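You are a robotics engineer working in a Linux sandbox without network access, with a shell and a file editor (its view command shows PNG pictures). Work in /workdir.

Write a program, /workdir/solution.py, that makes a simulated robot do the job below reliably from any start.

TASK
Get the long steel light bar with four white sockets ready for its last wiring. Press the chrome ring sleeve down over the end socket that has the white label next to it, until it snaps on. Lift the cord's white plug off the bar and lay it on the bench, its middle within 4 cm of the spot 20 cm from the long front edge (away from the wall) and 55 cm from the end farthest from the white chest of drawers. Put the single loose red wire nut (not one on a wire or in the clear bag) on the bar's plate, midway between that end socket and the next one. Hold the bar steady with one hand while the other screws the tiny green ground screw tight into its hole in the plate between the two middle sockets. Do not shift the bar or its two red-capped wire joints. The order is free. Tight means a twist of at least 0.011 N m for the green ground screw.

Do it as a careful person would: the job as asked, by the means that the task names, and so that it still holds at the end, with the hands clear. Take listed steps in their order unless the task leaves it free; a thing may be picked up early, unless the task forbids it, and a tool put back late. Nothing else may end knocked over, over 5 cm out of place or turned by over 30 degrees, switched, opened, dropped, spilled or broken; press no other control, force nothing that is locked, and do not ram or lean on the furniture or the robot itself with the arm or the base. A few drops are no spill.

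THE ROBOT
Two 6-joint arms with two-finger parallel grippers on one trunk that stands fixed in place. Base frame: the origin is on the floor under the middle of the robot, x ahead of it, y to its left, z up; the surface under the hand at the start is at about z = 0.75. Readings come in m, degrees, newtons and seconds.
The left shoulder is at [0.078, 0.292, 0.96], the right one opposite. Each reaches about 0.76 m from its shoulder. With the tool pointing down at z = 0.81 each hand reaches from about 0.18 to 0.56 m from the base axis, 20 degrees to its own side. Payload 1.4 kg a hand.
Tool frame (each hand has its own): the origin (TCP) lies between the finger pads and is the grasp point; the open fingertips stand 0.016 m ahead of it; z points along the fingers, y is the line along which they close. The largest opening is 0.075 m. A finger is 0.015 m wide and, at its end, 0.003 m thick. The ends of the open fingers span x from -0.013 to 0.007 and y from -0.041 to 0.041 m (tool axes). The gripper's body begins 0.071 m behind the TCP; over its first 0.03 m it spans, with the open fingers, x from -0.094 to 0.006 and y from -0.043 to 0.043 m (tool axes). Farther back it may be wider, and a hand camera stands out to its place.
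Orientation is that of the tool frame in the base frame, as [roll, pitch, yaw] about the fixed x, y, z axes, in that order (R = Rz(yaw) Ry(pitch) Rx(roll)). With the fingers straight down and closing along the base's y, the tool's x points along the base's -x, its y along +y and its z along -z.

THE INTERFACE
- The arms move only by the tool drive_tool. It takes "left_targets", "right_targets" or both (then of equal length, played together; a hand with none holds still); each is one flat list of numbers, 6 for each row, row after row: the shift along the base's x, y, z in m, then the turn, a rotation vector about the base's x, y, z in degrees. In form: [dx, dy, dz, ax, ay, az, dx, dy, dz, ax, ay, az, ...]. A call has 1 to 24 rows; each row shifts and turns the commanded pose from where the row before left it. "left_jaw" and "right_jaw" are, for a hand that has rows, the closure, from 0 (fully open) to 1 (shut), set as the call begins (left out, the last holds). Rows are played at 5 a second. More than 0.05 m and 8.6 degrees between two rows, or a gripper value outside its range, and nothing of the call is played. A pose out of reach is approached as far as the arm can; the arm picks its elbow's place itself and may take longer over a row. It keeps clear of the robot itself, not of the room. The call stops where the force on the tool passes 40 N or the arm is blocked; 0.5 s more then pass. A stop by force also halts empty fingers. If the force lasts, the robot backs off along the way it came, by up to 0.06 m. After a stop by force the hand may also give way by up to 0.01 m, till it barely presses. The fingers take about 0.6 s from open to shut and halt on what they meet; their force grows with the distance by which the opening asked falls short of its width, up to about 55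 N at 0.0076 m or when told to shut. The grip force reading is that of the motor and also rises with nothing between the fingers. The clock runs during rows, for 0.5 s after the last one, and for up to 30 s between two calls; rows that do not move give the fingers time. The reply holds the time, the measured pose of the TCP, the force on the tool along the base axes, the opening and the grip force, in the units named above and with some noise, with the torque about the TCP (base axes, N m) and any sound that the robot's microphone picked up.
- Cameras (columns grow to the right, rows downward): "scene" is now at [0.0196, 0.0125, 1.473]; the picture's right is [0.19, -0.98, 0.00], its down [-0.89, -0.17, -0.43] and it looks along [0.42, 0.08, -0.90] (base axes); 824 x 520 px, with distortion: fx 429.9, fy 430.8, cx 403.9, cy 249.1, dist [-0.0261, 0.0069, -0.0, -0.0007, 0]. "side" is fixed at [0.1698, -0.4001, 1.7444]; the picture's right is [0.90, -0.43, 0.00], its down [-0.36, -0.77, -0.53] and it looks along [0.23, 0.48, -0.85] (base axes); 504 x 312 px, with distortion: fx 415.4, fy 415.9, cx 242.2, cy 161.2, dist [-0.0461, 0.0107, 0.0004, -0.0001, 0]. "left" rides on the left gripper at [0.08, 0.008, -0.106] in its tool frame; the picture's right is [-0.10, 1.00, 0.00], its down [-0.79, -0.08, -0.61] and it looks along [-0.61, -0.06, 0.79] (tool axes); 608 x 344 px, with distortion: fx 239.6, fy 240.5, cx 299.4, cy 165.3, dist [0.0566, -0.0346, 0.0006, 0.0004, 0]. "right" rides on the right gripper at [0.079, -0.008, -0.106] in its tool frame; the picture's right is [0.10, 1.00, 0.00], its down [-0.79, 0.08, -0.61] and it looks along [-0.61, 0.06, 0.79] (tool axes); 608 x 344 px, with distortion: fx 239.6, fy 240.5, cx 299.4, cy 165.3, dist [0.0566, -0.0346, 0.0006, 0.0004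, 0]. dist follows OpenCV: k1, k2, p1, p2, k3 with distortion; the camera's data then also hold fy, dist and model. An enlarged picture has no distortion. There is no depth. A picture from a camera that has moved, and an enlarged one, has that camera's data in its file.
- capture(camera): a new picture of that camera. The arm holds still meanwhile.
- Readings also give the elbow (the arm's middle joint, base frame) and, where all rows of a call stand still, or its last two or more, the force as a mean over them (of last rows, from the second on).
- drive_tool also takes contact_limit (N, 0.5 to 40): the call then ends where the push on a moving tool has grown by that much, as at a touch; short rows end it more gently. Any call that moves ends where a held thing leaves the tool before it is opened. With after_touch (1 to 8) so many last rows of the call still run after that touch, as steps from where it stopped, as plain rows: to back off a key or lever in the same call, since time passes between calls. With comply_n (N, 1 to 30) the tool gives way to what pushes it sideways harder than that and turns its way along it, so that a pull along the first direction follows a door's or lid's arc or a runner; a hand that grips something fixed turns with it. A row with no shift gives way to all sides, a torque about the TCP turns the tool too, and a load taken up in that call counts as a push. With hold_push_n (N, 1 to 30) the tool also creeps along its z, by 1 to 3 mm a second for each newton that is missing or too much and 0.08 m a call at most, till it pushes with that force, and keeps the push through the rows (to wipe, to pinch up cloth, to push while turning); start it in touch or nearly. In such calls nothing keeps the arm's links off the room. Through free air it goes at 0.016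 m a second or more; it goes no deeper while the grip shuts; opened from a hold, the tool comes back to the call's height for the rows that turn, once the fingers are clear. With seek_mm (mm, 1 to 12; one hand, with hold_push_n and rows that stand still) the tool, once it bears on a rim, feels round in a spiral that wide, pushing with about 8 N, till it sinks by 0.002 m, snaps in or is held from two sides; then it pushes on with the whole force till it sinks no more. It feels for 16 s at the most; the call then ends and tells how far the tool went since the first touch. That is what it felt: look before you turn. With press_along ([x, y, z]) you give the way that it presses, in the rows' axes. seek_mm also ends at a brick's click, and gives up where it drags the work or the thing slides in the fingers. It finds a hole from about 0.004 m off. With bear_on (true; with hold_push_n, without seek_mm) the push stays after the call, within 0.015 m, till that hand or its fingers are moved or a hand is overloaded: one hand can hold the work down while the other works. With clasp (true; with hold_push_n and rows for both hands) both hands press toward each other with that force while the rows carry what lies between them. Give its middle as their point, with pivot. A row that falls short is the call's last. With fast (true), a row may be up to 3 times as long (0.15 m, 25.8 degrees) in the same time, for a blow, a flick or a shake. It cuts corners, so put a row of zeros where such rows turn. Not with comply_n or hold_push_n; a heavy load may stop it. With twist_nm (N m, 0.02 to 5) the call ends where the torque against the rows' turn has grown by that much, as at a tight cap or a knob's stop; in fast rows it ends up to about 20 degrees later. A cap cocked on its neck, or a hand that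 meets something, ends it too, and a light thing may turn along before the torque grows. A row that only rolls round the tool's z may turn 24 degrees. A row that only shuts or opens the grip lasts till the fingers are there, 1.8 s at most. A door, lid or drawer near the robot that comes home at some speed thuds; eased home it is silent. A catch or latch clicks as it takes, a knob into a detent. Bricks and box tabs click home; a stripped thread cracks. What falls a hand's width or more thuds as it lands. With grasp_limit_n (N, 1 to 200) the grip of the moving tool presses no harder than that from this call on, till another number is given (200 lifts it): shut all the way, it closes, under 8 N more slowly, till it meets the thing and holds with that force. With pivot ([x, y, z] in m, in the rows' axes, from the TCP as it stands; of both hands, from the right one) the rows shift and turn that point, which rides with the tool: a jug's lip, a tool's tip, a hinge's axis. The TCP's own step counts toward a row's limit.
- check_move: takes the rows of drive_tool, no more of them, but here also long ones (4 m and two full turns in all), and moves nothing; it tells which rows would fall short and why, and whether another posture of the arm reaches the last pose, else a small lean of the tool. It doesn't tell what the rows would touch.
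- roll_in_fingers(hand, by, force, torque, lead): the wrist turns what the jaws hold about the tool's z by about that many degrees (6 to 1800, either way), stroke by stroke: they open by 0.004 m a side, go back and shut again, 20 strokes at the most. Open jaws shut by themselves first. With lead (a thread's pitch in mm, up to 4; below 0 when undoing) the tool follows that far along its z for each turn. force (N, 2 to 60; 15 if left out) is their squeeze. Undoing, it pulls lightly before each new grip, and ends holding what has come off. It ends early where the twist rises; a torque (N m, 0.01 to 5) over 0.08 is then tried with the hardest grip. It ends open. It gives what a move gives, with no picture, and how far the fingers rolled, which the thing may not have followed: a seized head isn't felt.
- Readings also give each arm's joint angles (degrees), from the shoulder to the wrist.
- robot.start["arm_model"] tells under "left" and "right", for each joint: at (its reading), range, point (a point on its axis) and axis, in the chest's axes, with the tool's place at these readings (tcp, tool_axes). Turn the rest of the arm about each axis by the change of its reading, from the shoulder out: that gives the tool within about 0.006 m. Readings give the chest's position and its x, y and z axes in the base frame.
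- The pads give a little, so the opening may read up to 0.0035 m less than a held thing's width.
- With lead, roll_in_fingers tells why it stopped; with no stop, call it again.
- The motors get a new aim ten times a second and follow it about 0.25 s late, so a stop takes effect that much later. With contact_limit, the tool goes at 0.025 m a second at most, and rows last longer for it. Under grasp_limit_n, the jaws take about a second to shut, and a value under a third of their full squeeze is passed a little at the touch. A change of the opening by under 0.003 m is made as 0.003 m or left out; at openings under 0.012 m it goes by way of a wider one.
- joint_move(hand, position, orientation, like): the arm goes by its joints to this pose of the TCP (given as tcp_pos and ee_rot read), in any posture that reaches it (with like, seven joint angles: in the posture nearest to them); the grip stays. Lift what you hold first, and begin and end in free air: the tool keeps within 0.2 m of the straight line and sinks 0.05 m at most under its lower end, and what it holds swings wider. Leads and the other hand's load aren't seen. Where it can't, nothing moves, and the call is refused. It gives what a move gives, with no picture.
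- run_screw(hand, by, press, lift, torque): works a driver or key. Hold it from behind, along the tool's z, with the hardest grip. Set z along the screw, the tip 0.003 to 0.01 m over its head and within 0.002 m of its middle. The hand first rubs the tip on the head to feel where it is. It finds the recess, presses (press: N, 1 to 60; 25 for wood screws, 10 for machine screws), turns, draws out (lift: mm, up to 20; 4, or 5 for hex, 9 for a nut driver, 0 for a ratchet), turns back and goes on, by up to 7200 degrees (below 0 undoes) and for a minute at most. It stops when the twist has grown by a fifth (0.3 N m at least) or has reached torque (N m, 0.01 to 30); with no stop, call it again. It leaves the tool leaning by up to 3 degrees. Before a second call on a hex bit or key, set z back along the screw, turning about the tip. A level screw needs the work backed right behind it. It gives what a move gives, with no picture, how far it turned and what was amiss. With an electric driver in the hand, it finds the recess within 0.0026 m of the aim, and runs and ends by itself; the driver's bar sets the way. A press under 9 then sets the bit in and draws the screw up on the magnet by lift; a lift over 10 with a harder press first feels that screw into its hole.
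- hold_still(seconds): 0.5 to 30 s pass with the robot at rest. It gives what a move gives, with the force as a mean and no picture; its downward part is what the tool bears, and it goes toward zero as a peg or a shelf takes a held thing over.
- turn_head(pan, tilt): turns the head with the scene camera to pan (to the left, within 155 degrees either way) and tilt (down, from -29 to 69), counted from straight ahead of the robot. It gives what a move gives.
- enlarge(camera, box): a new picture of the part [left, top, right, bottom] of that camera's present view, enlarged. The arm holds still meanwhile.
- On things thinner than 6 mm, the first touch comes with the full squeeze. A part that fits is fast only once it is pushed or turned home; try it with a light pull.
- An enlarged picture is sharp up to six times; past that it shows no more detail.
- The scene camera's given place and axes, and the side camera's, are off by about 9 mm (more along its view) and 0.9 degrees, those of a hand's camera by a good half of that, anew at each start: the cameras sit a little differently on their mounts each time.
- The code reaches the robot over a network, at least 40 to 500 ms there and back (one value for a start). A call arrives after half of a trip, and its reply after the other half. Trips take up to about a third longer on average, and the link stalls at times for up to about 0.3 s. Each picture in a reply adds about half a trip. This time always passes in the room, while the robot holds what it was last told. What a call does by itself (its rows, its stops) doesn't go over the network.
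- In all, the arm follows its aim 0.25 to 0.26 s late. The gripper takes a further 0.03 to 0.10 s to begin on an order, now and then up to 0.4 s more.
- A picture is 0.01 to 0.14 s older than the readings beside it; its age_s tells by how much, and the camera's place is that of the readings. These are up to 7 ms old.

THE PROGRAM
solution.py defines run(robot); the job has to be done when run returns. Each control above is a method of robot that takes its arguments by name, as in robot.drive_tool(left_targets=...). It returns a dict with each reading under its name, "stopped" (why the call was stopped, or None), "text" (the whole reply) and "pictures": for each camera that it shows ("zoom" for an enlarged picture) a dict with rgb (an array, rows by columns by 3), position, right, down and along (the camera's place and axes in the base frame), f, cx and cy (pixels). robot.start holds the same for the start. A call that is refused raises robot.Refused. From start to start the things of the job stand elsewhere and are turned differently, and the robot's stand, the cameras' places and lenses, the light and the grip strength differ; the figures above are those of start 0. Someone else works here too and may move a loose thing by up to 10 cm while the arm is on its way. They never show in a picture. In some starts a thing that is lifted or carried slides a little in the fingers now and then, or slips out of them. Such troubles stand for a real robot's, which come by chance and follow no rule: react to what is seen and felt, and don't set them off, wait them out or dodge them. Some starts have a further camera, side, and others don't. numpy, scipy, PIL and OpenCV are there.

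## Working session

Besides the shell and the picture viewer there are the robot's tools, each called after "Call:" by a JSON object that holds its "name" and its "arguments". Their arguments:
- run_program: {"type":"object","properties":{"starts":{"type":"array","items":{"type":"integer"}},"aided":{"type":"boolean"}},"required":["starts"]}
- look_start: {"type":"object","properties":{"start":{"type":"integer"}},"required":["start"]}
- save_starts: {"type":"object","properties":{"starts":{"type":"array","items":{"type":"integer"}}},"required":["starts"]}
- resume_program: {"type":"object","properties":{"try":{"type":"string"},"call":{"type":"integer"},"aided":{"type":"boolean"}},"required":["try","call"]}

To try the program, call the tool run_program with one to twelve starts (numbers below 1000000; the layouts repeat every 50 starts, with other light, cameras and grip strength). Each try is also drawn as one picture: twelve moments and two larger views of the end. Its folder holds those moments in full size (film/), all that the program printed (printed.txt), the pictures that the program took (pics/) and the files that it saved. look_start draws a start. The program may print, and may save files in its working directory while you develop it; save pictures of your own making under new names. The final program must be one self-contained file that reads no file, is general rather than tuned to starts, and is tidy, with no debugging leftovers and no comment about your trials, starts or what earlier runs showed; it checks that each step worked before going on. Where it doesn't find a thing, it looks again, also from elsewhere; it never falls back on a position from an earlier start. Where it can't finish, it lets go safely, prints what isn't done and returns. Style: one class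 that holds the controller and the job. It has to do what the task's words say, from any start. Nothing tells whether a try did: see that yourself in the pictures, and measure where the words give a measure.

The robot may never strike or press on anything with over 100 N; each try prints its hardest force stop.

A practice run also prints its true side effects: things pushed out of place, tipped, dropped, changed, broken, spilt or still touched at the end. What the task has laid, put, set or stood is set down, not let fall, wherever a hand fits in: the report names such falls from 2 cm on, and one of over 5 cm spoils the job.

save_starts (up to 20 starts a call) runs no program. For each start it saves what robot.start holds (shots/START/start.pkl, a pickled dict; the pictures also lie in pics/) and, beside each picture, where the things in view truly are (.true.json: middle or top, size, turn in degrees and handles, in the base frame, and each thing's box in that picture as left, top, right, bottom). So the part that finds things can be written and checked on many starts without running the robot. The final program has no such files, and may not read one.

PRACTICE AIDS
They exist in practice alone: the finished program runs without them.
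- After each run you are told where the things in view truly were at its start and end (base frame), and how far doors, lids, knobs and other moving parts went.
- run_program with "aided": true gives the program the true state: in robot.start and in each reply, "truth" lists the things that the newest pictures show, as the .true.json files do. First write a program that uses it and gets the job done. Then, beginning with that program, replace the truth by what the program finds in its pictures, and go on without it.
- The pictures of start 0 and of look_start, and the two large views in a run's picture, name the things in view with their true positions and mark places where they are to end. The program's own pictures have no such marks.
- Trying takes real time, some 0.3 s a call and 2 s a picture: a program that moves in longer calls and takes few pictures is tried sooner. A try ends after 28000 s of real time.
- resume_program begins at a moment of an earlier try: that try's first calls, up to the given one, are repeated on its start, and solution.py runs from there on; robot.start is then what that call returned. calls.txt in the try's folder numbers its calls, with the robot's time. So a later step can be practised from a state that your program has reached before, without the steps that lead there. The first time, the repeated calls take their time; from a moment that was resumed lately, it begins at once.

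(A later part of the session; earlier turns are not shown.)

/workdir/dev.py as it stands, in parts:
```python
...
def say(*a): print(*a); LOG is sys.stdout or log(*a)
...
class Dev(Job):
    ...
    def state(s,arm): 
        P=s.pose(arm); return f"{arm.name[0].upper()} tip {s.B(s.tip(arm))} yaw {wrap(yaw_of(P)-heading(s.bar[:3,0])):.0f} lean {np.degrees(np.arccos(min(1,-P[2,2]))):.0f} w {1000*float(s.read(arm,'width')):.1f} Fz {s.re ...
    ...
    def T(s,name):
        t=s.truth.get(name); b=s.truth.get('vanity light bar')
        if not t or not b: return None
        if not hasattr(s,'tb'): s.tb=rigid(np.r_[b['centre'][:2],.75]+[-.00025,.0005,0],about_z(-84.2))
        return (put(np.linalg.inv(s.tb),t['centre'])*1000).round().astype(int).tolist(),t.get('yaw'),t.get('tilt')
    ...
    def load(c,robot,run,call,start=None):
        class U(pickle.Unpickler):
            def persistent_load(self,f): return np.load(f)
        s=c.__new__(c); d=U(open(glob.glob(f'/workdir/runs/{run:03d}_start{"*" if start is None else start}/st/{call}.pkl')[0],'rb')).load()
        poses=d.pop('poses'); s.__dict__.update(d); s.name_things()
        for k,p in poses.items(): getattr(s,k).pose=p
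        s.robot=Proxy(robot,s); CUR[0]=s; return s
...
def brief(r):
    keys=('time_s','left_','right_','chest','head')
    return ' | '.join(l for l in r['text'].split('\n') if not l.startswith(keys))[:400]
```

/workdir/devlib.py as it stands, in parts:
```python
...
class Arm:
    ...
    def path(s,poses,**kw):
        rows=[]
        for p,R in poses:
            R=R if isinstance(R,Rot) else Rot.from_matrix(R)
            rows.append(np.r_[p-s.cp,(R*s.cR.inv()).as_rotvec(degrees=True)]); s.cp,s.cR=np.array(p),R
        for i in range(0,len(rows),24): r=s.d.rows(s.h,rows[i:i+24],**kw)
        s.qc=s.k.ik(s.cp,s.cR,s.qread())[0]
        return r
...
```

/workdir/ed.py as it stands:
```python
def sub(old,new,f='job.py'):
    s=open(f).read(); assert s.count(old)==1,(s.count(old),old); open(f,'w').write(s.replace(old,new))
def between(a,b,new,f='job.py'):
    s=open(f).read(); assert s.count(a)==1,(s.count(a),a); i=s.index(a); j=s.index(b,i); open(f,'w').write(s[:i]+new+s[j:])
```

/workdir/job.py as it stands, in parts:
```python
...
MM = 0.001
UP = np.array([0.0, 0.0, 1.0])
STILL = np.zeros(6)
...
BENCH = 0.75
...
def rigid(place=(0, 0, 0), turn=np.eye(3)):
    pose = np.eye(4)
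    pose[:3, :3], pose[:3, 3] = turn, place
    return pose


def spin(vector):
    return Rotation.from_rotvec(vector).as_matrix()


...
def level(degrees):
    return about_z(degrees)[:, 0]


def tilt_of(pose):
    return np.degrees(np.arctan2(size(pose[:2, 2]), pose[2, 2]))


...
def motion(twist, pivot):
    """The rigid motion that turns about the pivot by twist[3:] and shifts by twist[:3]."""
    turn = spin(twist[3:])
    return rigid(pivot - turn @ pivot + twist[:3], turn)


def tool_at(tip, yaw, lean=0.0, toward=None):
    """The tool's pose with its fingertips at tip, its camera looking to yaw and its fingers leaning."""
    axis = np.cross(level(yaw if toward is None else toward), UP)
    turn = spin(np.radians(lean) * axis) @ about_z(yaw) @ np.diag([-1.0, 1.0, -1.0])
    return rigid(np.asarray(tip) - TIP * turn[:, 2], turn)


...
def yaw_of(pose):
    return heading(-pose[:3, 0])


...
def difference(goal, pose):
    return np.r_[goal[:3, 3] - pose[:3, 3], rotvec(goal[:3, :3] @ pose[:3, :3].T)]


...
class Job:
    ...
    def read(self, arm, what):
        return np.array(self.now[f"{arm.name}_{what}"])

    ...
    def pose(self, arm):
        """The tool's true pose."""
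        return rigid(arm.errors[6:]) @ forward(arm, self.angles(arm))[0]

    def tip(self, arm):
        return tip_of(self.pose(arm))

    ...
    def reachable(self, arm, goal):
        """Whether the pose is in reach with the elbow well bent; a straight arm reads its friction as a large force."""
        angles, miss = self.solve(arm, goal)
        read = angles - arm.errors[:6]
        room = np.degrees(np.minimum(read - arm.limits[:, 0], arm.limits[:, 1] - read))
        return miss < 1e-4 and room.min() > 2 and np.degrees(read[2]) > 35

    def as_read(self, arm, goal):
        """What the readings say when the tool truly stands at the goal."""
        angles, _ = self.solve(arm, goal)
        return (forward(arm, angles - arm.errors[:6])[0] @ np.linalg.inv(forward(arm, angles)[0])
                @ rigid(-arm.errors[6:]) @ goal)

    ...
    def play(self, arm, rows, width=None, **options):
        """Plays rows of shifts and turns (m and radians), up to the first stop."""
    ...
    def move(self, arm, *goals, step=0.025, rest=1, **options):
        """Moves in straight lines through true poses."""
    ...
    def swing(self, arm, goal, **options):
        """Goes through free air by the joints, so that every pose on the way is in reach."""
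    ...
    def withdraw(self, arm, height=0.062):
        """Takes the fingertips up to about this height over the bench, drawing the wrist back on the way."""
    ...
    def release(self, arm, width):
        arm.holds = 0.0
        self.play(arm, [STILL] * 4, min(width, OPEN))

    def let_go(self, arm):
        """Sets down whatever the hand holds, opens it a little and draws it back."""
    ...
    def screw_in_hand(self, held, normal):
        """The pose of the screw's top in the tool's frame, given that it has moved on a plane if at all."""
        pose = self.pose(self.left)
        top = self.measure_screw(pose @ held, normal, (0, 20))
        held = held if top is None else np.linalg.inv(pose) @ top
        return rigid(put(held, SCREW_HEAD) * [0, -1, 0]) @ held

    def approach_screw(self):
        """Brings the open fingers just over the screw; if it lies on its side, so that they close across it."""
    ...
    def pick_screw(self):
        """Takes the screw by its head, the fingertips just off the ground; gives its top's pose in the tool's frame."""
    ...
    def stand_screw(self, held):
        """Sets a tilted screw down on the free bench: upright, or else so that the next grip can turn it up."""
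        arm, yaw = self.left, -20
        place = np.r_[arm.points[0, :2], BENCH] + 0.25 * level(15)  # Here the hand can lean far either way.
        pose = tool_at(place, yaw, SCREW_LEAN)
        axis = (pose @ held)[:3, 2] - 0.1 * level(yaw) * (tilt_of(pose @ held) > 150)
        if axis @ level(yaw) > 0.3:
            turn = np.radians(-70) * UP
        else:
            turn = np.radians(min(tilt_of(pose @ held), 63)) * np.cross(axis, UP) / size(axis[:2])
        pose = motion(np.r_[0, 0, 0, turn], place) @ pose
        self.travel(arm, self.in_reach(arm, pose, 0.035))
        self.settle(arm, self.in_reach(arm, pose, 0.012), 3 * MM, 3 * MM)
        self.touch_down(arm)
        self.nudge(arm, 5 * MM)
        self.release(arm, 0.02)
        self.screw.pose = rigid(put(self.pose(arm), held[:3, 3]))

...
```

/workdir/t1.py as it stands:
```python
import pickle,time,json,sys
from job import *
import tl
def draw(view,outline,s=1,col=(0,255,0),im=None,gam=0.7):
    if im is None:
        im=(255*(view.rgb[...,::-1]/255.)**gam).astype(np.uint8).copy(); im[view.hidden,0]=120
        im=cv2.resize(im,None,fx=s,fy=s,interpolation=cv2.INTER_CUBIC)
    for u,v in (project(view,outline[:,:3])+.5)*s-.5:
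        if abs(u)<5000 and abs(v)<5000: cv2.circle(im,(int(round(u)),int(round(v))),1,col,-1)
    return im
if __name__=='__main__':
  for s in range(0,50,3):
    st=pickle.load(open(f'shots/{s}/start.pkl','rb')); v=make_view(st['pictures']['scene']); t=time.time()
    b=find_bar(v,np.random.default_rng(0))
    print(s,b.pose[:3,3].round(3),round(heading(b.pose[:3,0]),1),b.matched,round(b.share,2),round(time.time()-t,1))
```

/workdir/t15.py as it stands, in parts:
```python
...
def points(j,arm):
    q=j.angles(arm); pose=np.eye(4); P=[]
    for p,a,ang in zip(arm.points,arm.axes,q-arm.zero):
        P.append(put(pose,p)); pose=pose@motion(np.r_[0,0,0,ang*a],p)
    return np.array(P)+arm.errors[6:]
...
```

```bash
cd /workdir; cat dev.py; head -c 6000 runs/054_start229/log.txt
```

```text
import sys,pickle,time,os,glob,hashlib,traceback
sys.path.insert(0,'/workdir')
import job
from job import *
from t1 import draw
np.set_printoptions(precision=1,suppress=True,linewidth=200,legacy='1.25')
LAST={}; CUR=[None]
LOG=open('log.txt','a') if os.getcwd()!='/workdir' else sys.stdout
def log(*a): print(*a,file=LOG,flush=True)
def say(*a): print(*a); LOG is sys.stdout or log(*a)
_fit=job.fit
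def fit2(*a,**k):
    r=_fit(*a,**k); LAST['fit']=r; return r
job.fit=fit2
_best=job.best_fit
def best2(view,outline_of,*a,**k):
    r=_best(view,outline_of,*a,**k); j=CUR[0]; LAST['best']=r
    if j is not None and j.bar is not None:
        j.snap(view,outline_of.__name__[:-8],outline_of(r.pose,view))
        log(f'  fit#{j.n}',outline_of.__name__[:-8],r.matched,round(r.share,2),j.B(r.pose[:3,3]),'yaw',round(wrap(heading(r.pose[:3,0])-heading(j.bar[:3,0]))),'tilt',round(np.degrees(np.arccos(min(1,r.pose[2,2])))))
    return r
job.best_fit=best2
_cord=job.find_cord
def cord2(view,bar,along):
    r=_cord(view,bar,along); j=CUR[0]
    if j: j.snap(view,'cord',pts=None if r is None else r+3*MM*UP); log(f'  cord#{j.n}',None if r is None else j.B(r))
    return r
job.find_cord=cord2
_nuts=job.find_nuts
def nuts2(view,favour):
    r=_nuts(view,favour); j=CUR[0]
    if j: j.snap(view,'nuts',pts=[n.pose[:3,3] for n in r] or None); log(f'  nuts#{j.n}',[(j.B(n.pose[:3,3]).tolist(),int(n.upright),round(n.share,2)) for n in r[:4]])
    return r
job.find_nuts=nuts2
_screw=job.find_screw
def screw2(view,*a):
    r=_screw(view,*a); j=CUR[0]
    if j: j.snap(view,'speck',pts=None if r is None else r[:3,3]); log(f'  speck#{j.n}',None if r is None else j.B(r[:3,3]))
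    return r
job.find_screw=screw2
_line=job.strongest_line
def line2(*a):
    r=_line(*a); log('  line',round(heading(r[0]),2),round(r[1],4),round(r[2],1)); return r
job.strongest_line=line2
TRACE='find_the_bar find_the_spot calibrate seek close_in draw_through carry_plug lay_plug hold_bar pick_screw start_screw tighten_screw drive_screw press_sleeve place_nut let_go thread_holds grip release lower settle turn_screw measure_screw rise withdraw set_on_hole nudge screw_in_hand touch_down screw_in fetch_sleeve sleeve_on_socket approach_screw stand_screw'.split()
BIG='lay_plug screw_in drive_screw press_sleeve place_nut'.split()
class Dev(Job):
    n=0; goal=None; PICS=True; plate_error=0.
    def B(s,p): return (s.on_bar(p)*1000).round(1)
    def snap(s,view,tag,outline=None,pts=None):
        s.n+=1
        im=draw(view,np.zeros((0,7)) if outline is None else outline)
        if pts is not None:
            for u,v in project(view,np.atleast_2d(pts)):
                if abs(u)<5000 and abs(v)<5000: cv2.drawMarker(im,(int(round(u)),int(round(v))),(255,0,255),cv2.MARKER_CROSS,12,1)
        cv2.imwrite(f'd{s.n:03d}_{tag}.jpg',im)
        if tag!='loc' or not view.located: pickle.dump((view,s.bar),open(f'd{s.n:03d}_{tag}.pkl','wb'))
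    def locate(s,arm,view=None):
        t=time.time(); v=super().locate(arm,view); r=LAST['fit']
        log(f'  locate#{s.n+1}',arm.name,'' if v.located else 'FAILED',r.matched,round(r.share,2),'tw',(r.twist[:3]*1000).round(1),np.degrees(r.twist[3:]).round(1),'tip',s.B(s.tip(arm)),round(time.time()-t,1))
        s.snap(v,'loc',bar_outline(s.bar,v)); return v
    def call(s,control,**k):
        r=super().call(control,**k); b=brief(r)
        if r.get('stopped') or 'heard' in r['text']: log('  !! call',s.calls,r.get('stopped'),'|',b)
        return r
    def state(s,arm): 
        P=s.pose(arm); return f"{arm.name[0].upper()} tip {s.B(s.tip(arm))} yaw {wrap(yaw_of(P)-heading(s.bar[:3,0])):.0f} lean {np.degrees(np.arccos(min(1,-P[2,2]))):.0f} w {1000*float(s.read(arm,'width')):.1f} Fz {s.read(arm,'ft_force')[2]}"
    def __init__(s,robot):
        super().__init__(robot); s.calls=0; s.robot=Proxy(robot,s); CUR[0]=s; s.truth={}; s.note(robot.start)
    def note(s,r):
        for t in r.get('truth',[]) or []:
            if t['name'] in NAMES and 'centre' in t: s.truth[t['name']]=t
    def T(s,name):
        t=s.truth.get(name); b=s.truth.get('vanity light bar')
        if not t or not b: return None
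        if not hasattr(s,'tb'): s.tb=rigid(np.r_[b['centre'][:2],.75]+[-.00025,.0005,0],about_z(-84.2))
        return (put(np.linalg.inv(s.tb),t['centre'])*1000).round().astype(int).tolist(),t.get('yaw'),t.get('tilt')
    def dump(s):
        os.makedirs('st',exist_ok=True)
        d={k:v for k,v in s.__dict__.items() if k not in('robot','goal','plug','screw','sleeve','nut')}
        d['poses']={k:getattr(s,k).pose for k in('plug','screw','sleeve','nut')}
        d['now']={k:v for k,v in s.now.items() if k not in('pictures','truth')}
        class P(pickle.Pickler):
            def persistent_id(self,o):
                if isinstance(o,np.ndarray) and o.size>100000:
                    if id(o) not in HEAVY:
                        f=f'/workdir/heavy/{hashlib.md5(o.tobytes()).hexdigest()}.npy'; HEAVY[id(o)]=(o,f)
                        if not os.path.exists(f): np.save(f,o)
                    return HEAVY[id(o)][1]
        with open(f'st/{s.calls}.pkl','wb') as f: P(f).dump(d)
    @classmethod
    def load(c,robot,run,call,start=None):
        class U(pickle.Unpickler):
            def persistent_load(self,f): return np.load(f)
        s=c.__new__(c); d=U(open(glob.glob(f'/workdir/runs/{run:03d}_start{"*" if start is None else start}/st/{call}.pkl')[0],'rb')).load()
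        poses=d.pop('poses'); s.__dict__.update(d); s.name_things()
        for k,p in poses.items(): getattr(s,k).pose=p
        s.robot=Proxy(robot,s); CUR[0]=s; return s
    def mark(s,tag): s.dump(); say('== MARK',tag,s.calls)
HEAVY={}
NAMES={'green ground screw':'screw','extension cord plug':'plug','spare wire nut':'nut','chrome socket sleeve':'sleeve','vanity light bar':'bar'}
def traced(name):
    def f(s,*a,**k):
        c=s.calls; t0=time.time(); arm=a[0] if a and hasattr(a[0],'lens') else (a[0].arm if a and hasattr(a[0],'arm') else s.left)
        if name not in('grip','release','lower','settle','turn_screw','measure_screw','rise','withdraw','nudge','screw_in_hand','touch_down'): log(f'> {name} @{c}',getattr(a[0],'name','') if a else '')
        try: r=getattr(Job,name)(s,*a,**k)
        except Exception as e:
            (say if name in BIG else log)(f'< {name} @{c}-{s.calls} RAISED',repr(e)); raise
        extra=''
        if name in('lower','settle'): extra='miss '+str(((put(s.pose(arm),a[1])-a[2]) if name=='lower' else s.tip(arm)-tip_of(a[1]))*1000)
        if name in('turn_screw','thread_holds','pick_screw','stand_screw','approach_screw'): extra=str(s.T('green ground screw'))
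        if name=='measure_screw' and r is not None:
            extra=f"top {s.B(r[:3,3])} in tool {put(np.linalg.inv(s.pose(arm)),r[:3,3])*1000} hex-hand {wrap(heading(r[:3,0])-yaw_of(s.pose(arm)),60):.1f} truth {s.T('green ground screw')}"
        if name=='touch_down': extra=f'touch tip {s.B(tip_of(r))}'
        if name=='set_on_hole': extra=f'plate_error {s.plate_error*1000:.1f} point {s.B(put(s.pose(arm),a[0]))}'
        if name in('pick_screw','screw_in_hand'): extra+=f' held {r[:3,3]*1000} tilt {tilt_of(s.pose(arm)@r):.0f}'
        if name in('seek','close_in'): extra=f"at {s.B(a[0].pose[:3,3])} truth {[s.T(n) for n,m in NAMES.items() if m in a[0].name]}"
        if name=='find_the_spot': extra=f'spot {s.B(s.spot)} (true {put(np.linalg.inv(TB),[.315,.19,.75])*1000})'
        shown=r['stopped'] if isinstance(r,dict) else ('' if isinstance(r,np.ndarray) else round(r*1000,1) if isinstance(r,float) else r)
        if name in BIG: say(f'< {name} @{c}-{s.calls}',shown,f'{time.time()-t0:.0f}s')
        elif s.calls>c: log(f'< {name} @{c}-{s.calls}',shown,s.state(arm) if s.bar is not None else '',extra)
        return r
    return f
for n in TRACE: setattr(Dev,n,traced(n))
class Proxy:
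    def __init__(s,r,j): s.r=r; s.j=j; s.start=r.start; s.Refused=getattr(r,'Refused',Exception)
    def __getattr__(s,n):
        def f(**k):
            s.j.dump(); out=getattr(s.r,n)(**k); s.j.calls+=1; s.j.note(out); return out
        return f
TB=rigid([0.50675,0.0695,0.75],about_z(-84.2))
def brief(r):
    keys=('time_s','left_','right_','chest','head')
    return ' | '.join(l for l in r['text'].split('\n') if not l.startswith(keys))[:400]
  fit#39 screw 63 0.72 [-24.3 -15.6  22.8] yaw -4 tilt 22
  fit#40 screw 61 0.68 [-24.2 -15.6  22.9] yaw -4 tilt 22
< measure_screw @178-179  L tip [-27.1 -11.9  21.5] yaw 120 lean 25 w 6.8 Fz -0.4 top [-24.8 -14.6  22.2] in tool [ 2.9 -0.6 13.9] hex-hand -3.3 truth ([-26, -15, 20], -22.0, 22)
< screw_in_hand @178-179  L tip [-27.1 -11.9  21.5] yaw 120 lean 25 w 6.8 Fz -0.4  held [ 2.9 -0.6 13.9] tilt 22
tilt 22 179 L tip [-27.1 -11.9  21.5] yaw 120 lean 25 w 6.8 Fz -0.4 ([-26, -15, 20], -22.0, 22)
> stand_screw @179 
< rise @179-181 None L tip [-27.  -13.4  26.8] yaw 120 lean 25 w 6.8 Fz -3.0 
< withdraw @179-182 None L tip [-25.  -10.7  66. ] yaw 122 lean 27 w 6.8 Fz -0.4 
< settle @185-188 True L tip [-332.1 -171.4   13.4] yaw 74 lean 32 w 6.8 Fz 1.4 miss [0.4 1.  1.4]
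< nudge @188-189 None L tip [-331.8 -172.3    8.8] yaw 74 lean 32 w 6.8 Fz 1.2 
< nudge @189-190 None L tip [-331.9 -171.7    4.6] yaw 74 lean 32 w 6.8 Fz 2.2 
< nudge @190-191 None L tip [-331.9 -171.7    3.7] yaw 74 lean 32 w 6.8 Fz 7.7 
< nudge @191-192 None L tip [-331.8 -171.4    3.4] yaw 75 lean 32 w 6.8 Fz 12.0 
< nudge @192-193 None L tip [-331.8 -171.4    3.6] yaw 75 lean 32 w 6.8 Fz 7.1 
< touch_down @188-193  L tip [-331.8 -171.4    3.6] yaw 75 lean 32 w 6.8 Fz 7.1 touch tip [-331.9 -171.7    4.6]
< nudge @193-194 None L tip [-331.7 -171.5    3.9] yaw 75 lean 32 w 6.8 Fz 2.6 
< release @194-195 None L tip [-326.8 -173.5    6.5] yaw 76 lean 33 w 19.8 Fz 3.2 
< stand_screw @179-195 None L tip [-326.8 -173.5    6.5] yaw 76 lean 33 w 19.8 Fz 3.2 ([-327, -177, 3], -78.0, 13)
stood 195 L tip [-326.8 -173.5    6.5] yaw 76 lean 33 w 19.8 Fz 3.2 ([-327, -177, 3], -78.0, 13)
> let_go @195 left
< release @195-196 None L tip [-325.3 -174.5    7.3] yaw 76 lean 34 w 23.8 Fz 3.3 
< rise @196-200 None L tip [-325.9 -175.5   15.8] yaw 75 lean 33 w 23.8 Fz -2.7 
< withdraw @196-201 None L tip [-328.7 -172.6   62.9] yaw 73 lean 34 w 23.8 Fz -0.4 
< let_go @195-201 None L tip [-328.7 -172.6   62.9] yaw 73 lean 34 w 23.8 Fz -0.4 
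clear 201 L tip [-328.7 -172.6   62.9] yaw 73 lean 34 w 23.8 Fz -0.4 ([-328, -177, 3], -78.0, 0)
> approach_screw @201 
> seek @201 ground screw
  fit#41 bar 0 0.0 [-3.1 -5.4  0. ] yaw 0 tilt 0
  fit#42 bar 5 0.25 [ 20.9 -33.4   0. ] yaw 3 tilt 0
  speck#43 [-327.9 -175.8    6. ]
< seek @201-204 None L tip [-405.2 -164.5  204. ] yaw 114 lean 1 w 23.8 Fz -1.0 at [-327.9 -175.8    6. ] truth [([-328, -177, 3], -78.0, 0)]
> close_in @204 ground screw
  locate#44 left  157 0.56 tw [ 5.4  4.9 -2.4] [ 0.4  0.2 -0.5] tip [-324.6 -176.3   51. ] 1.0
  speck#45 [-328.7 -177.1    6. ]
< settle @208-222 False L tip [-325.6 -175.    34.5] yaw 99 lean 26 w 15.8 Fz 2.3 miss [-2.1 -4.1 10.1]
  locate#46 left  149 0.53 tw [ 0.9  0.9 -0.3] [-0.1 -0.  -0.1] tip [-324.8 -176.    34.8] 1.2
  speck#47 [-328.4 -177.9    6. ]
< settle @224-238 False L tip [-324.5 -177.2   34.3] yaw 99 lean 26 w 15.8 Fz 1.2 miss [-3.2 -5.  20.9]
< close_in @204-238 None L tip [-324.5 -177.2   34.3] yaw 99 lean 26 w 15.8 Fz 1.2 at [-328.4 -177.9    6. ] truth [([-328, -177, 3], -78.0, 0)]
  fit#48 screw 90 0.65 [-328.3 -181.2    9. ] yaw 126 tilt 1
  fit#49 screw 93 0.67 [-328.2 -181.3    9.1] yaw 126 tilt 1
< measure_screw @238-239  L tip [-324.5 -177.2   34.3] yaw 99 lean 26 w 15.8 Fz 1.2 top [-328.2 -181.3    9.1] in tool [14.   4.6 37.2] hex-hand 26.5 truth ([-328, -177, 3], -78.0, 0)
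< approach_screw @201-239 None L tip [-324.5 -177.2   34.3] yaw 99 lean 26 w 15.8 Fz 1.2 ([-328, -177, 3], -78.0, 0)
seen tilt 0 239 L tip [-324.5 -177.2   34.3] yaw 99 lean 26 w 15.8 Fz 1.2 ([-328, -177, 3], -78.0, 0)
> pick_screw @239 
  fit#50 screw 88 0.64 [-328.3 -181.1    9.1] yaw 126 tilt 1
< measure_screw @239-240  L tip [-324.5 -177.2   34.3] yaw 99 lean 26 w 15.8 Fz 1.2 top [-328.3 -181.1    9.1] in tool [13.9  4.6 37.3] hex-hand 26.6 truth ([-328, -177, 3], -78.0, 0)
< lower @240-245  L tip [-324.4 -177.3   34.1] yaw 99 lean 25 w 15.8 Fz 0.6 miss [-0.2 -4.7 27.6]
< nudge @245-246 None L tip [-324.4 -177.3   34.1] yaw 99 lean 25 w 15.8 Fz 1.1 
< nudge @246-247 None L tip [-324.3 -177.4   34.1] yaw 99 lean 25 w 15.8 Fz 1.4 
< nudge @247-248 None L tip [-324.2 -178.6   35.4] yaw 99 lean 25 w 15.8 Fz -1.7 
< touch_down @245-248  L tip [-324.2 -178.6   35.4] yaw 99 lean 25 w 15.8 Fz -1.7 touch tip [-324.4 -177.3   34.1]
< measure_screw @248-249 None L tip [-324.2 -178.6   35.4] yaw 99 lean 25 w 15.8 Fz -1.7 
< pick_screw @239-249 RAISED Slipped("the screw isn't between the fingers")
Slipped("the screw isn't between the fingers") 249 L tip [-324.2 -178.6   35.4] yaw 99 lean 25 w 15.8 Fz -1.7 ([-328, -177, 3], -78.0, 0)
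> let_go @249 left
< release @249-250 None L tip [-324.1 -178.5   35.5] yaw 99 lean 25 w 19.8 Fz -1.5 
< withdraw @250-251 None L tip [-325.  -175.7   63. ] yaw 99 lean 29 w 19.8 Fz -1.1 
< let_go @249-251 None L tip [-325.  -175.7   63. ] yaw 99 lean 29 w 19.8 Fz -1.1 
> approach_screw @251 
> seek @251 ground screw
  fit#51 bar 7 0.47 [ 0.  -2.7  0. ] yaw 0 tilt 0
  fit#52 bar 8 0.42 [-0.2 -8.9  0. ] yaw 0 tilt 0
  speck#53 [-328.  -175.6    6. ]
< seek @251-254 None L tip [-404.7 -164.4  204.2] yaw 114 lean 1 w 19.8 Fz 0.1 at [-328.  -175.6    6. ] truth [([-328, -177, 3], -78.0, 0)]
> close_in @254 ground screw
  locate#54 left  157 0.56 tw [ 1.8  0.3 -1.4] [ 0.1 -0.3 -0.2] tip [-327.  -171.3   47.7] 1.1
  speck#55 [-328.1 -178.5    6. ]
< settle @258-272 False L tip [-327.1 -173.    33.8] yaw 99 lean 25 w 15.8 Fz 1.9 miss [ 1.1 -1.6  9.4]
  locate#56 left  137 0.5 tw [0.7 1.  0.1] [-0.   0.  -0.2] tip [-326.2 -173.8   33.7] 1.1
  speck#57 [-327.7 -179.3    6. ]
< settle @274-288 False L tip [-326.1 -174.6   32.7] yaw 99 lean 25 w 15.8 Fz 1.4 miss [ 0.4 -2.2 19.3]
< close_in @254-288 None L tip [-326.1 -174.6   32.7] yaw 99 lean 25 w 15.8 Fz 1.4 at [-327.7 -179.3    6. ] truth [([-328, -177, 3], -78.0, 0)]
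  fit#58 screw 76 0.55 [-327.2 -183.2    9.6] yaw 127 tilt 1
  fit#59 screw 78 0.53 [-327.2 -183.8   10.1] yaw 127 tilt 1
< measure_sc
```

```bash
cd /workdir; cat > solution.py <<'EOF'
import sys; sys.path.insert(0,'/workdir')
from dev import *
def run(robot):
    s=Dev.load(robot,54,222,229); arm=s.left
    print(s.state(arm), s.read(arm,'joint angles'), np.degrees(arm.limits).T)
    r=s.play(arm,[np.r_[0,0,-0.002,0,0,0]]*5+[STILL]); print(brief(r), s.state(arm))
    sh=np.r_[arm.points[0,:2],BENCH]; print('shoulder',sh)
    for rad in (0.22,0.25,0.27,0.29,0.32):
      for b in (15,-10):
        out=[]
        for yaw,lean in ((b,25),(b-35,25),(b+90,25),(b-90,25),(b,-30),(b,40)):
            g=tool_at(sh+rad*level(b)+0.002*UP,yaw,lean)
            d=difference(s.as_read(arm,g),arm.reading)*[1,1,1,*[np.degrees(1)]*3]
            r=robot.check_move(left_targets=d.tolist())
            t=r['text']
            out.append((yaw-b,lean,s.reachable(arm,g),'short' in t))
            if rad==0.25 and b==15: print(t[:300])
        print(rad,b,out)
EOF
```

```text
(no output)
```

Call:
{"name": "resume_program", "arguments": {"try": "054_start229", "call": 222, "aided": true}}

```text
start 229: the program ran to its end; ended at 435 s after 61 calls; force stops 0; side effects: light bar is still touched; picture: runs/055_start229/film.png
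truly, at the start (base frame, m): fourth lampholder middle [0.529, -0.147, 0.767], turned to 0.0 degrees (shut -2.0, open 2.0); extension cord plug middle [0.506, -0.038, 0.76], turned -121.0 degrees; bench top top [0.46, -0.11, 0.75], turned -90.0 degrees; spare wire nut middle [0.349, -0.078, 0.762], turned 110.0 degrees; light bar last gap top [0.514, -0.076, 0.752], turned -84.0 degrees; vanity light bar middle [0.507, 0.069, 0.76], turned -84.0 degrees; wire nut middle [0.428, 0.068, 0.757], turned -127.0 degrees; wire nut middle [0.418, 0.044, 0.757], turned -152.0 degrees; second lampholder middle [0.499, 0.142, 0.767], turned to 0.0 degrees (shut -2.0, open 2.0); neutral cord tail middle [0.431, -0.015, 0.753]; live cord tail middle [0.447, 0.001, 0.753]; white lead middle [0.494, 0.016, 0.78]; black lead middle [0.501, 0.012, 0.784]; split cord end middle [0.438, -0.062, 0.752], turned -90.0 degrees; extension cord middle [0.442, -0.062, 0.754]; first lampholder middle [0.485, 0.286, 0.767], turned to 0.0 degrees (shut -2.0, open 2.0)
truly, at the end (base frame, m): fourth lampholder middle [0.53, -0.147, 0.767], turned to 0.0 degrees (shut -2.0, open 2.0); extension cord plug middle [0.307, 0.195, 0.758], turned 148.0 degrees; bench top top [0.46, -0.11, 0.75], turned -90.0 degrees; spare wire nut middle [0.349, -0.078, 0.762], turned 110.0 degrees; light bar last gap top [0.514, -0.075, 0.752], turned -84.0 degrees; vanity light bar middle [0.507, 0.07, 0.76], turned -84.0 degrees; green ground screw middle [0.298, 0.378, 0.753], turned -78.0 degrees; split cord end middle [0.438, -0.062, 0.752], turned -89.0 degrees; extension cord middle [0.416, -0.024, 0.754]; neutral cord tail middle [0.431, -0.015, 0.753]; third lampholder middle [0.515, -0.002, 0.767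], turned to 0.0 degrees (shut -2.0, open 2.0); live cord tail middle [0.446, 0.001, 0.752]; black lead middle [0.5, 0.012, 0.783]; white lead middle [0.494, 0.016, 0.78]; mounting crossbar middle [0.625, -0.141, 0.751], turned -111.0 degrees; chrome socket sleeve middle [0.57, -0.25, 0.761], turned -90.0 degrees
truly, parts that move: fourth lampholder turns from -2 (shut) to 2 (open) degrees: 0 at the start, 0 to 0 on the way, 0 at the end; second lampholder turns from -2 (shut) to 2 (open) degrees: 0 at the start, 0 to 0 on the way, 0 at the end; first lampholder turns from -2 (shut) to 2 (open) degrees: 0 at the start, 0 to 0 on the way, 0 at the end; third lampholder turns from -2 (shut) to 2 (open) degrees: 0 at the start, 0 to 0 on the way, 0 at the end
 a turn about the tool's z of: [0.0, -120.0] L tip [-325.3 -175.4   34.3] yaw 99 lean 26 w 15.8 Fz 2.1
shoulder [0.1 0.3 0.8]
0.22 15 [(0, 25, True, True), (-35, 25, True, True), (90, 25, True, True), (-90, 25, True, True), (0, -30, True, False), (0, 40, False, True)]
0.22 -10 [(0, 25, True, True), (-35, 25, True, True), (90, 25, True, True), (-90, 25, True, True), (0, -30, True, False), (0, 40, False, True)]
left hand would fall short: row 1 (row 1: the arm would meet the robot's body; short by 0.033 m and 1.0 degrees; no clear posture reaches the last pose from here; it does with the tool turned by [-12.0, 7.0, -4.0] degrees about the base axes)
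left hand would fall short: row 1 (row 1: the arm would meet the robot's body; short by 0.034 m and 35.0 degrees; no clear posture reaches the last pose from here; it does with the tool turned by [-13.0, 4.0, -6.0] degrees about the base axes)
every row is in reach
left hand would fall short: row 1 (row 1: the arm would meet the robot's body; short by 0.036 m and 90.0 degrees; another posture of the arm reaches the last pose)
every row is in reach
left hand would fall short: row 1 (row 1: the arm would meet the robot's body; short by 0.035 m and 14.0 degrees; no clear posture reaches the last pose from here; it does with the tool turned by [-9.0, 29.0, 0.0] degrees about the base axes)
0.25 15 [(0, 25, True, True), (-35, 25, True, True), (90, 25, True, False), (-90, 25, True, True), (0, -30, True, False), (0, 40, True, True)]
0.25 -10 [(0, 25, True, True), (-35, 25, True, True), (90, 25, True, True), (-90, 25, True, True), (0, -30, True, False), (0, 40, True, True)]
0.27 15 [(0, 25, True, True), (-35, 25, True, True), (90, 25, True, False), (-90, 25, True, True), (0, -30, True, False), (0, 40, True, True)]
0.27 -10 [(0, 25, True, True), (-35, 25, True, True), (90, 25, True, False), (-90, 25, True, True), (0, -30, True, False), (0, 40, True, True)]
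0.29 15 [(0, 25, True, True), (-35, 25, True, True), (90, 25, True, False), (-90, 25, True, True), (0, -30, True, False), (0, 40, True, True)]
0.29 -10 [(0, 25, True, True), (-35, 25, True, True), (90, 25, True, False), (-90, 25, True, True), (0, -30, True, False), (0, 40, True, True)]
0.32 15 [(0, 25, True, False), (-35, 25, True, True), (90, 25, True, False), (-90, 25, True, True), (0, -30, True, False), (0, 40, True, True)]
0.32 -10 [(0, 25, True, False), (-35, 25, True, True), (90, 25, True, False), (-90, 25, True, True), (0, -30, True, False), (0, 40, True, True)]
```

```bash
cd /workdir; ls runs/053_start1039 runs/053_start1039/film; ls shots/29/pics; cat > solution.py <<'EOF'
import sys; sys.path.insert(0,'/workdir')
from dev import *
def run(robot):
    s=Dev.load(robot,54,222,229); arm=s.left
    sh=np.r_[arm.points[0,:2],BENCH]; print('shoulder',sh*1000)
    s.withdraw(arm,0.1); s.swing(arm,tool_at(sh+0.36*level(15)+0.1*UP,15,15)); print(s.state(arm))
    for b in (0,15,35):
      for rad in (0.28,0.31,0.34,0.37):
        out=''
        for yaw,lean in ((b,25),(b-35,25),(b+35,25),(b+70,25),(b-70,25),(b+100,25),(b-100,25),(b,-35),(b-35,-35),(b,40)):
            g=tool_at(sh+rad*level(b)+0.002*UP,yaw,lean)
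            d=difference(s.as_read(arm,g),arm.reading)*[1,1,1,*[np.degrees(1)]*3]
            t=robot.check_move(left_targets=d.tolist())['text']
            out+=f" {yaw-b}/{lean}:"+('' if s.reachable(arm,g) else 'X')+('ok' if 'every row' in t else 'body' if 'body' in t else 'short')
        print(b,rad,out)
EOF
```

```text
runs/053_start1039:
calls.txt
film
film.png
pics
printed.txt
solution.py

runs/053_start1039/film:
00_0s.png
01_35s.png
02_88s.png
03_131s.png
04_188s.png
05_290s.png
06_401s.png
07_613s.png
08_718s.png
09_839s.png
10_1035s.png
11_1151s.png
000_left.json
000_left.png
000_left.true.json
000_right.json
000_right.png
000_right.true.json
000_scene.json
000_scene.png
000_scene.true.json
000_side.json
000_side.png
000_side.true.json
```

Call:
{"name": "resume_program", "arguments": {"try": "054_start229", "call": 222, "aided": true}}

```text
start 229: the program ran to its end; ended at 451 s after 125 calls; force stops 0; side effects: light bar is still touched; picture: runs/056_start229/film.png
truly, at the start (base frame, m): fourth lampholder middle [0.529, -0.147, 0.767], turned to 0.0 degrees (shut -2.0, open 2.0); extension cord plug middle [0.506, -0.038, 0.76], turned -121.0 degrees; bench top top [0.46, -0.11, 0.75], turned -90.0 degrees; spare wire nut middle [0.349, -0.078, 0.762], turned 110.0 degrees; light bar last gap top [0.514, -0.076, 0.752], turned -84.0 degrees; vanity light bar middle [0.507, 0.069, 0.76], turned -84.0 degrees; wire nut middle [0.428, 0.068, 0.757], turned -127.0 degrees; wire nut middle [0.418, 0.044, 0.757], turned -152.0 degrees; second lampholder middle [0.499, 0.142, 0.767], turned to 0.0 degrees (shut -2.0, open 2.0); neutral cord tail middle [0.431, -0.015, 0.753]; live cord tail middle [0.447, 0.001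, 0.753]; white lead middle [0.494, 0.016, 0.78]; black lead middle [0.501, 0.012, 0.784]; split cord end middle [0.438, -0.062, 0.752], turned -90.0 degrees; extension cord middle [0.442, -0.062, 0.754]; first lampholder middle [0.485, 0.286, 0.767], turned to 0.0 degrees (shut -2.0, open 2.0)
truly, at the end (base frame, m): fourth lampholder middle [0.53, -0.147, 0.767], turned to 0.0 degrees (shut -2.0, open 2.0); extension cord plug middle [0.307, 0.195, 0.758], turned 148.0 degrees; bench top top [0.46, -0.11, 0.75], turned -90.0 degrees; spare wire nut middle [0.349, -0.078, 0.762], turned 110.0 degrees; light bar last gap top [0.514, -0.075, 0.752], turned -84.0 degrees; vanity light bar middle [0.507, 0.07, 0.76], turned -84.0 degrees; split cord end middle [0.438, -0.062, 0.752], turned -89.0 degrees; globe bulb middle [0.473, 0.451, 0.791], turned -92.0 degrees; extension cord middle [0.416, -0.024, 0.754]; neutral cord tail middle [0.431, -0.015, 0.753]; blister pack lid middle [0.509, 0.421, 0.812], turned -2.0 degrees; globe bulb middle [0.509, 0.391, 0.791], turned 88.0 degrees; third lampholder middle [0.515, -0.003, 0.767], turned to 0.0 degrees (shut -2.0, open 2.0); live cord tail middle [0.446, 0.001, 0.752]; bulb blister pack middle [0.509, 0.421, 0.771], turned -2.0 degrees; black lead middle [0.5, 0.012, 0.783]
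truly, parts that move: fourth lampholder turns from -2 (shut) to 2 (open) degrees: 0 at the start, 0 to 0 on the way, 0 at the end; second lampholder turns from -2 (shut) to 2 (open) degrees: 0 at the start, 0 to 0 on the way, 0 at the end; first lampholder turns from -2 (shut) to 2 (open) degrees: 0 at the start, 0 to 0 on the way, 0 at the end; third lampholder turns from -2 (shut) to 2 (open) degrees: 0 at the start, 0 to 0 on the way, 0 at the end
shoulder [ 60. 300. 750.]
L tip [-351.1  -61.7  104.7] yaw 99 lean 16 w 15.8 Fz 0.2
0 0.28  0/25:ok -35/25:ok 35/25:ok 70/25:ok -70/25:ok 100/25:ok -100/25:ok 0/-35:ok -35/-35:ok 0/40:ok
0 0.31  0/25:ok -35/25:ok 35/25:ok 70/25:ok -70/25:ok 100/25:ok -100/25:ok 0/-35:Xok -35/-35:ok 0/40:ok
0 0.34  0/25:ok -35/25:ok 35/25:ok 70/25:ok -70/25:ok 100/25:ok -100/25:ok 0/-35:Xshort -35/-35:ok 0/40:ok
0 0.37  0/25:ok -35/25:ok 35/25:ok 70/25:ok -70/25:ok 100/25:ok -100/25:ok 0/-35:Xshort -35/-35:Xshort 0/40:ok
15 0.28  0/25:ok -35/25:ok 35/25:ok 70/25:ok -70/25:ok 100/25:ok -100/25:ok 0/-35:ok -35/-35:ok 0/40:ok
15 0.31  0/25:ok -35/25:ok 35/25:ok 70/25:ok -70/25:ok 100/25:ok -100/25:ok 0/-35:Xok -35/-35:ok 0/40:ok
15 0.34  0/25:ok -35/25:ok 35/25:ok 70/25:ok -70/25:ok 100/25:ok -100/25:ok 0/-35:Xshort -35/-35:Xok 0/40:ok
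15 0.37  0/25:ok -35/25:ok 35/25:ok 70/25:ok -70/25:ok 100/25:ok -100/25:ok 0/-35:Xshort -35/-35:Xshort 0/40:ok
35 0.28  0/25:ok -35/25:ok 35/25:ok 70/25:ok -70/25:ok 100/25:ok -100/25:ok 0/-35:ok -35/-35:ok 0/40:body
35 0.31  0/25:ok -35/25:ok 35/25:ok 70/25:ok -70/25:ok 100/25:ok -100/25:ok 0/-35:Xok -35/-35:ok 0/40:ok
35 0.34  0/25:ok -35/25:ok 35/25:ok 70/25:ok -70/25:ok 100/25:ok -100/25:ok 0/-35:Xshort -35/-35:Xok 0/40:ok
35 0.37  0/25:ok -35/25:ok 35/25:ok 70/25:ok -70/25:ok 100/25:ok -100/25:ok 0/-35:Xshort -35/-35:Xshort 0/40:ok
```

```bash
cd /workdir; python3 - <<'EOF'
import json,glob
seen={}
for f in glob.glob('shots/29/pics/*.true.json'):
    d=json.load(open(f))
    for t in (d if isinstance(d,list) else d.get('things',d.get('truth',[]))):
        c=t.get('centre') or t.get('top')
        if c and c[1]>0.2: seen[(t['name'],tuple(round(x,2) for x in c))]=t.get('size')
for k,v in sorted(seen.items()): print(k,v)
EOF
```

```text
(no output)
```

View /workdir/runs/054_start229/film.png

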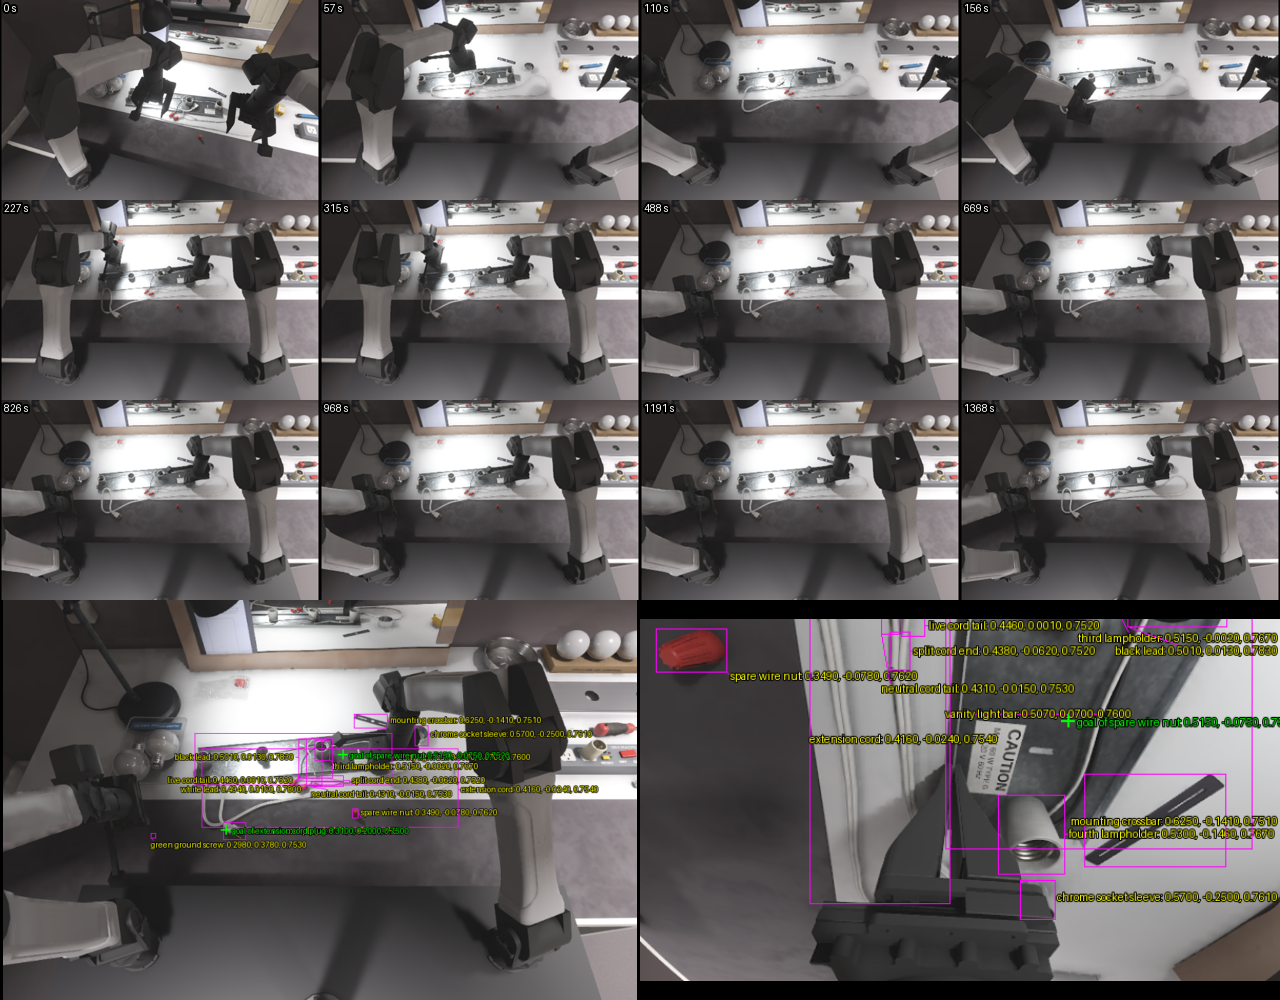

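```bash
cd /workdir; head -c 600 shots/29/pics/000_scene.true.json; echo; python3 - <<'EOF'
import json,glob
seen={}
for st in (29,0,1,2,3,4):
  for f in glob.glob(f'shots/{st}/pics/*.true.json'):
    d=json.load(open(f))
    L=d if isinstance(d,list) else [x for v in d.values() if isinstance(v,list) for x in v]
    for t in L:
        if not isinstance(t,dict): continue
        c=t.get('centre') or t.get('top') or t.get('middle')
        if c and c[1]>0.25 and t['name'] not in [k[0] for k in seen]: seen[(t['name'],st,tuple(round(x,3) for x in c))]=(t.get('size'),t.get('yaw'))
for k,v in sorted(seen.items()): print(k,v)
EOF
```

```text
{"time_s": 0.0, "things": [{"name": "fourth lampholder", "centre": [0.529, -0.147, 0.767], "moves": "turns", "axis": [0.0, 0.0, 1.0], "pivot": [0.529, -0.147, 0.75], "now": 0.0, "shut_open": [-2.0, 2.0], "box": [533, 209, 555, 233]}, {"name": "extension cord plug", "centre": [0.506, -0.038, 0.76], "size": [0.023, 0.015, 0.05], "yaw": -121.0, "tilt": 90, "foot_top_z": [0.752, 0.767], "box": [478, 213, 499, 232]}, {"name": "bench top", "top": [0.46, -0.11, 0.75], "size": [1.7, 0.69], "yaw": -90.0}, {"name": "spare wire nut", "centre": [0.349, -0.078, 0.762], "size": [0.014, 0.014, 0.024], "yaw":
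('first lampholder', 1, (0.485, 0.286, 0.767)) (None, None)
```

```bash
cd /workdir; python3 - <<'EOF'
import json,glob
seen={}
for st in range(50):
  for f in glob.glob(f'shots/{st}/pics/*.true.json'):
    for t in json.load(open(f))['things']:
        c=t.get('centre') or t.get('top')
        if c and c[1]>0.3 and t['name'] not in [k[0] for k in seen]: seen[(t['name'],st,tuple(round(x,3) for x in c))]=(t.get('size'),t.get('yaw'))
for k,v in sorted(seen.items()): print(k,v)
EOF
python3 - <<'EOF'
from PIL import Image
import glob
f=sorted(glob.glob('/workdir/runs/053_start1039/pics/*scene*.png')); print(f)
EOF
```

```text
('first lampholder', 45, (0.535, 0.336, 0.767)) (None, None)
('globe bulb', 46, (0.559, 0.391, 0.791)) ([0.077, 0.077, 0.1], 88.0)
['/workdir/runs/053_start1039/pics/000_scene.png', '/workdir/runs/053_start1039/pics/003_scene.png', '/workdir/runs/053_start1039/pics/007_scene.png', '/workdir/runs/053_start1039/pics/009_scene.png']
```

View /workdir/runs/053_start1039/pics/007_scene.png

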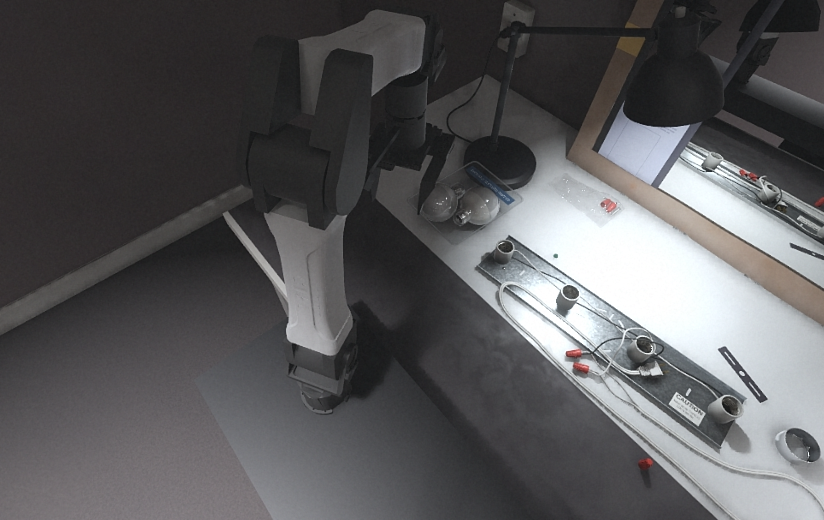

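```bash
cd /workdir; python3 - <<'EOF'
from ed import *
sub('''        arm, yaw = self.left, -20
        place = np.r_[arm.points[0, :2], BENCH] + 0.25 * level(15)  # Here the hand can lean far either way.
''','''        arm, yaw = self.left, 90
        place = np.r_[arm.points[0, :2], BENCH] + 0.3 * level(20)  # Here the hand can lean far either way.
''','job.py')
sub('''            turn = np.radians(-70) * UP
''','''            turn = np.radians(-160) * UP
''','job.py')
EOF
cat > solution.py <<'EOF'
import sys; sys.path.insert(0,'/workdir')
from dev import *
def run(robot):
    s=Dev.load(robot,49,178,229); arm=s.left; T=lambda k: say(k,s.calls,s.state(arm),s.T('green ground screw'))
    held=rigid(np.array([2.6,0,13.2])*MM,spin([0,np.radians(25),0])@np.diag([-1.,1,-1]))
    held=s.screw_in_hand(held,level(yaw_of(s.pose(arm)))); T(f'tilt {tilt_of(s.pose(arm)@held):.0f}')
    s.stand_screw(held); T('stood'); s.let_go(arm)
    rnd=np.random.default_rng(1)
    for k in range(8):
        try:
            s.approach_screw(); T(f'seen tilt {tilt_of(s.screw.pose):.0f}')
            held=s.pick_screw(); T(f'picked {held[:3,3]*1000}')
            if tilt_of(s.screw.pose)>30: s.stand_screw(held); T('stood')
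            else:
                s.withdraw(arm,0.036); s.move(arm,motion(np.r_[0,0,0,rnd.normal(size=3)*[.15,.15,.8]],s.tip(arm))@s.pose(arm)); s.release(arm,0.012); T('DROPPED')
        except Failed as e: T(repr(e)); s.let_go(arm)
EOF
```

```text
(no output)
```

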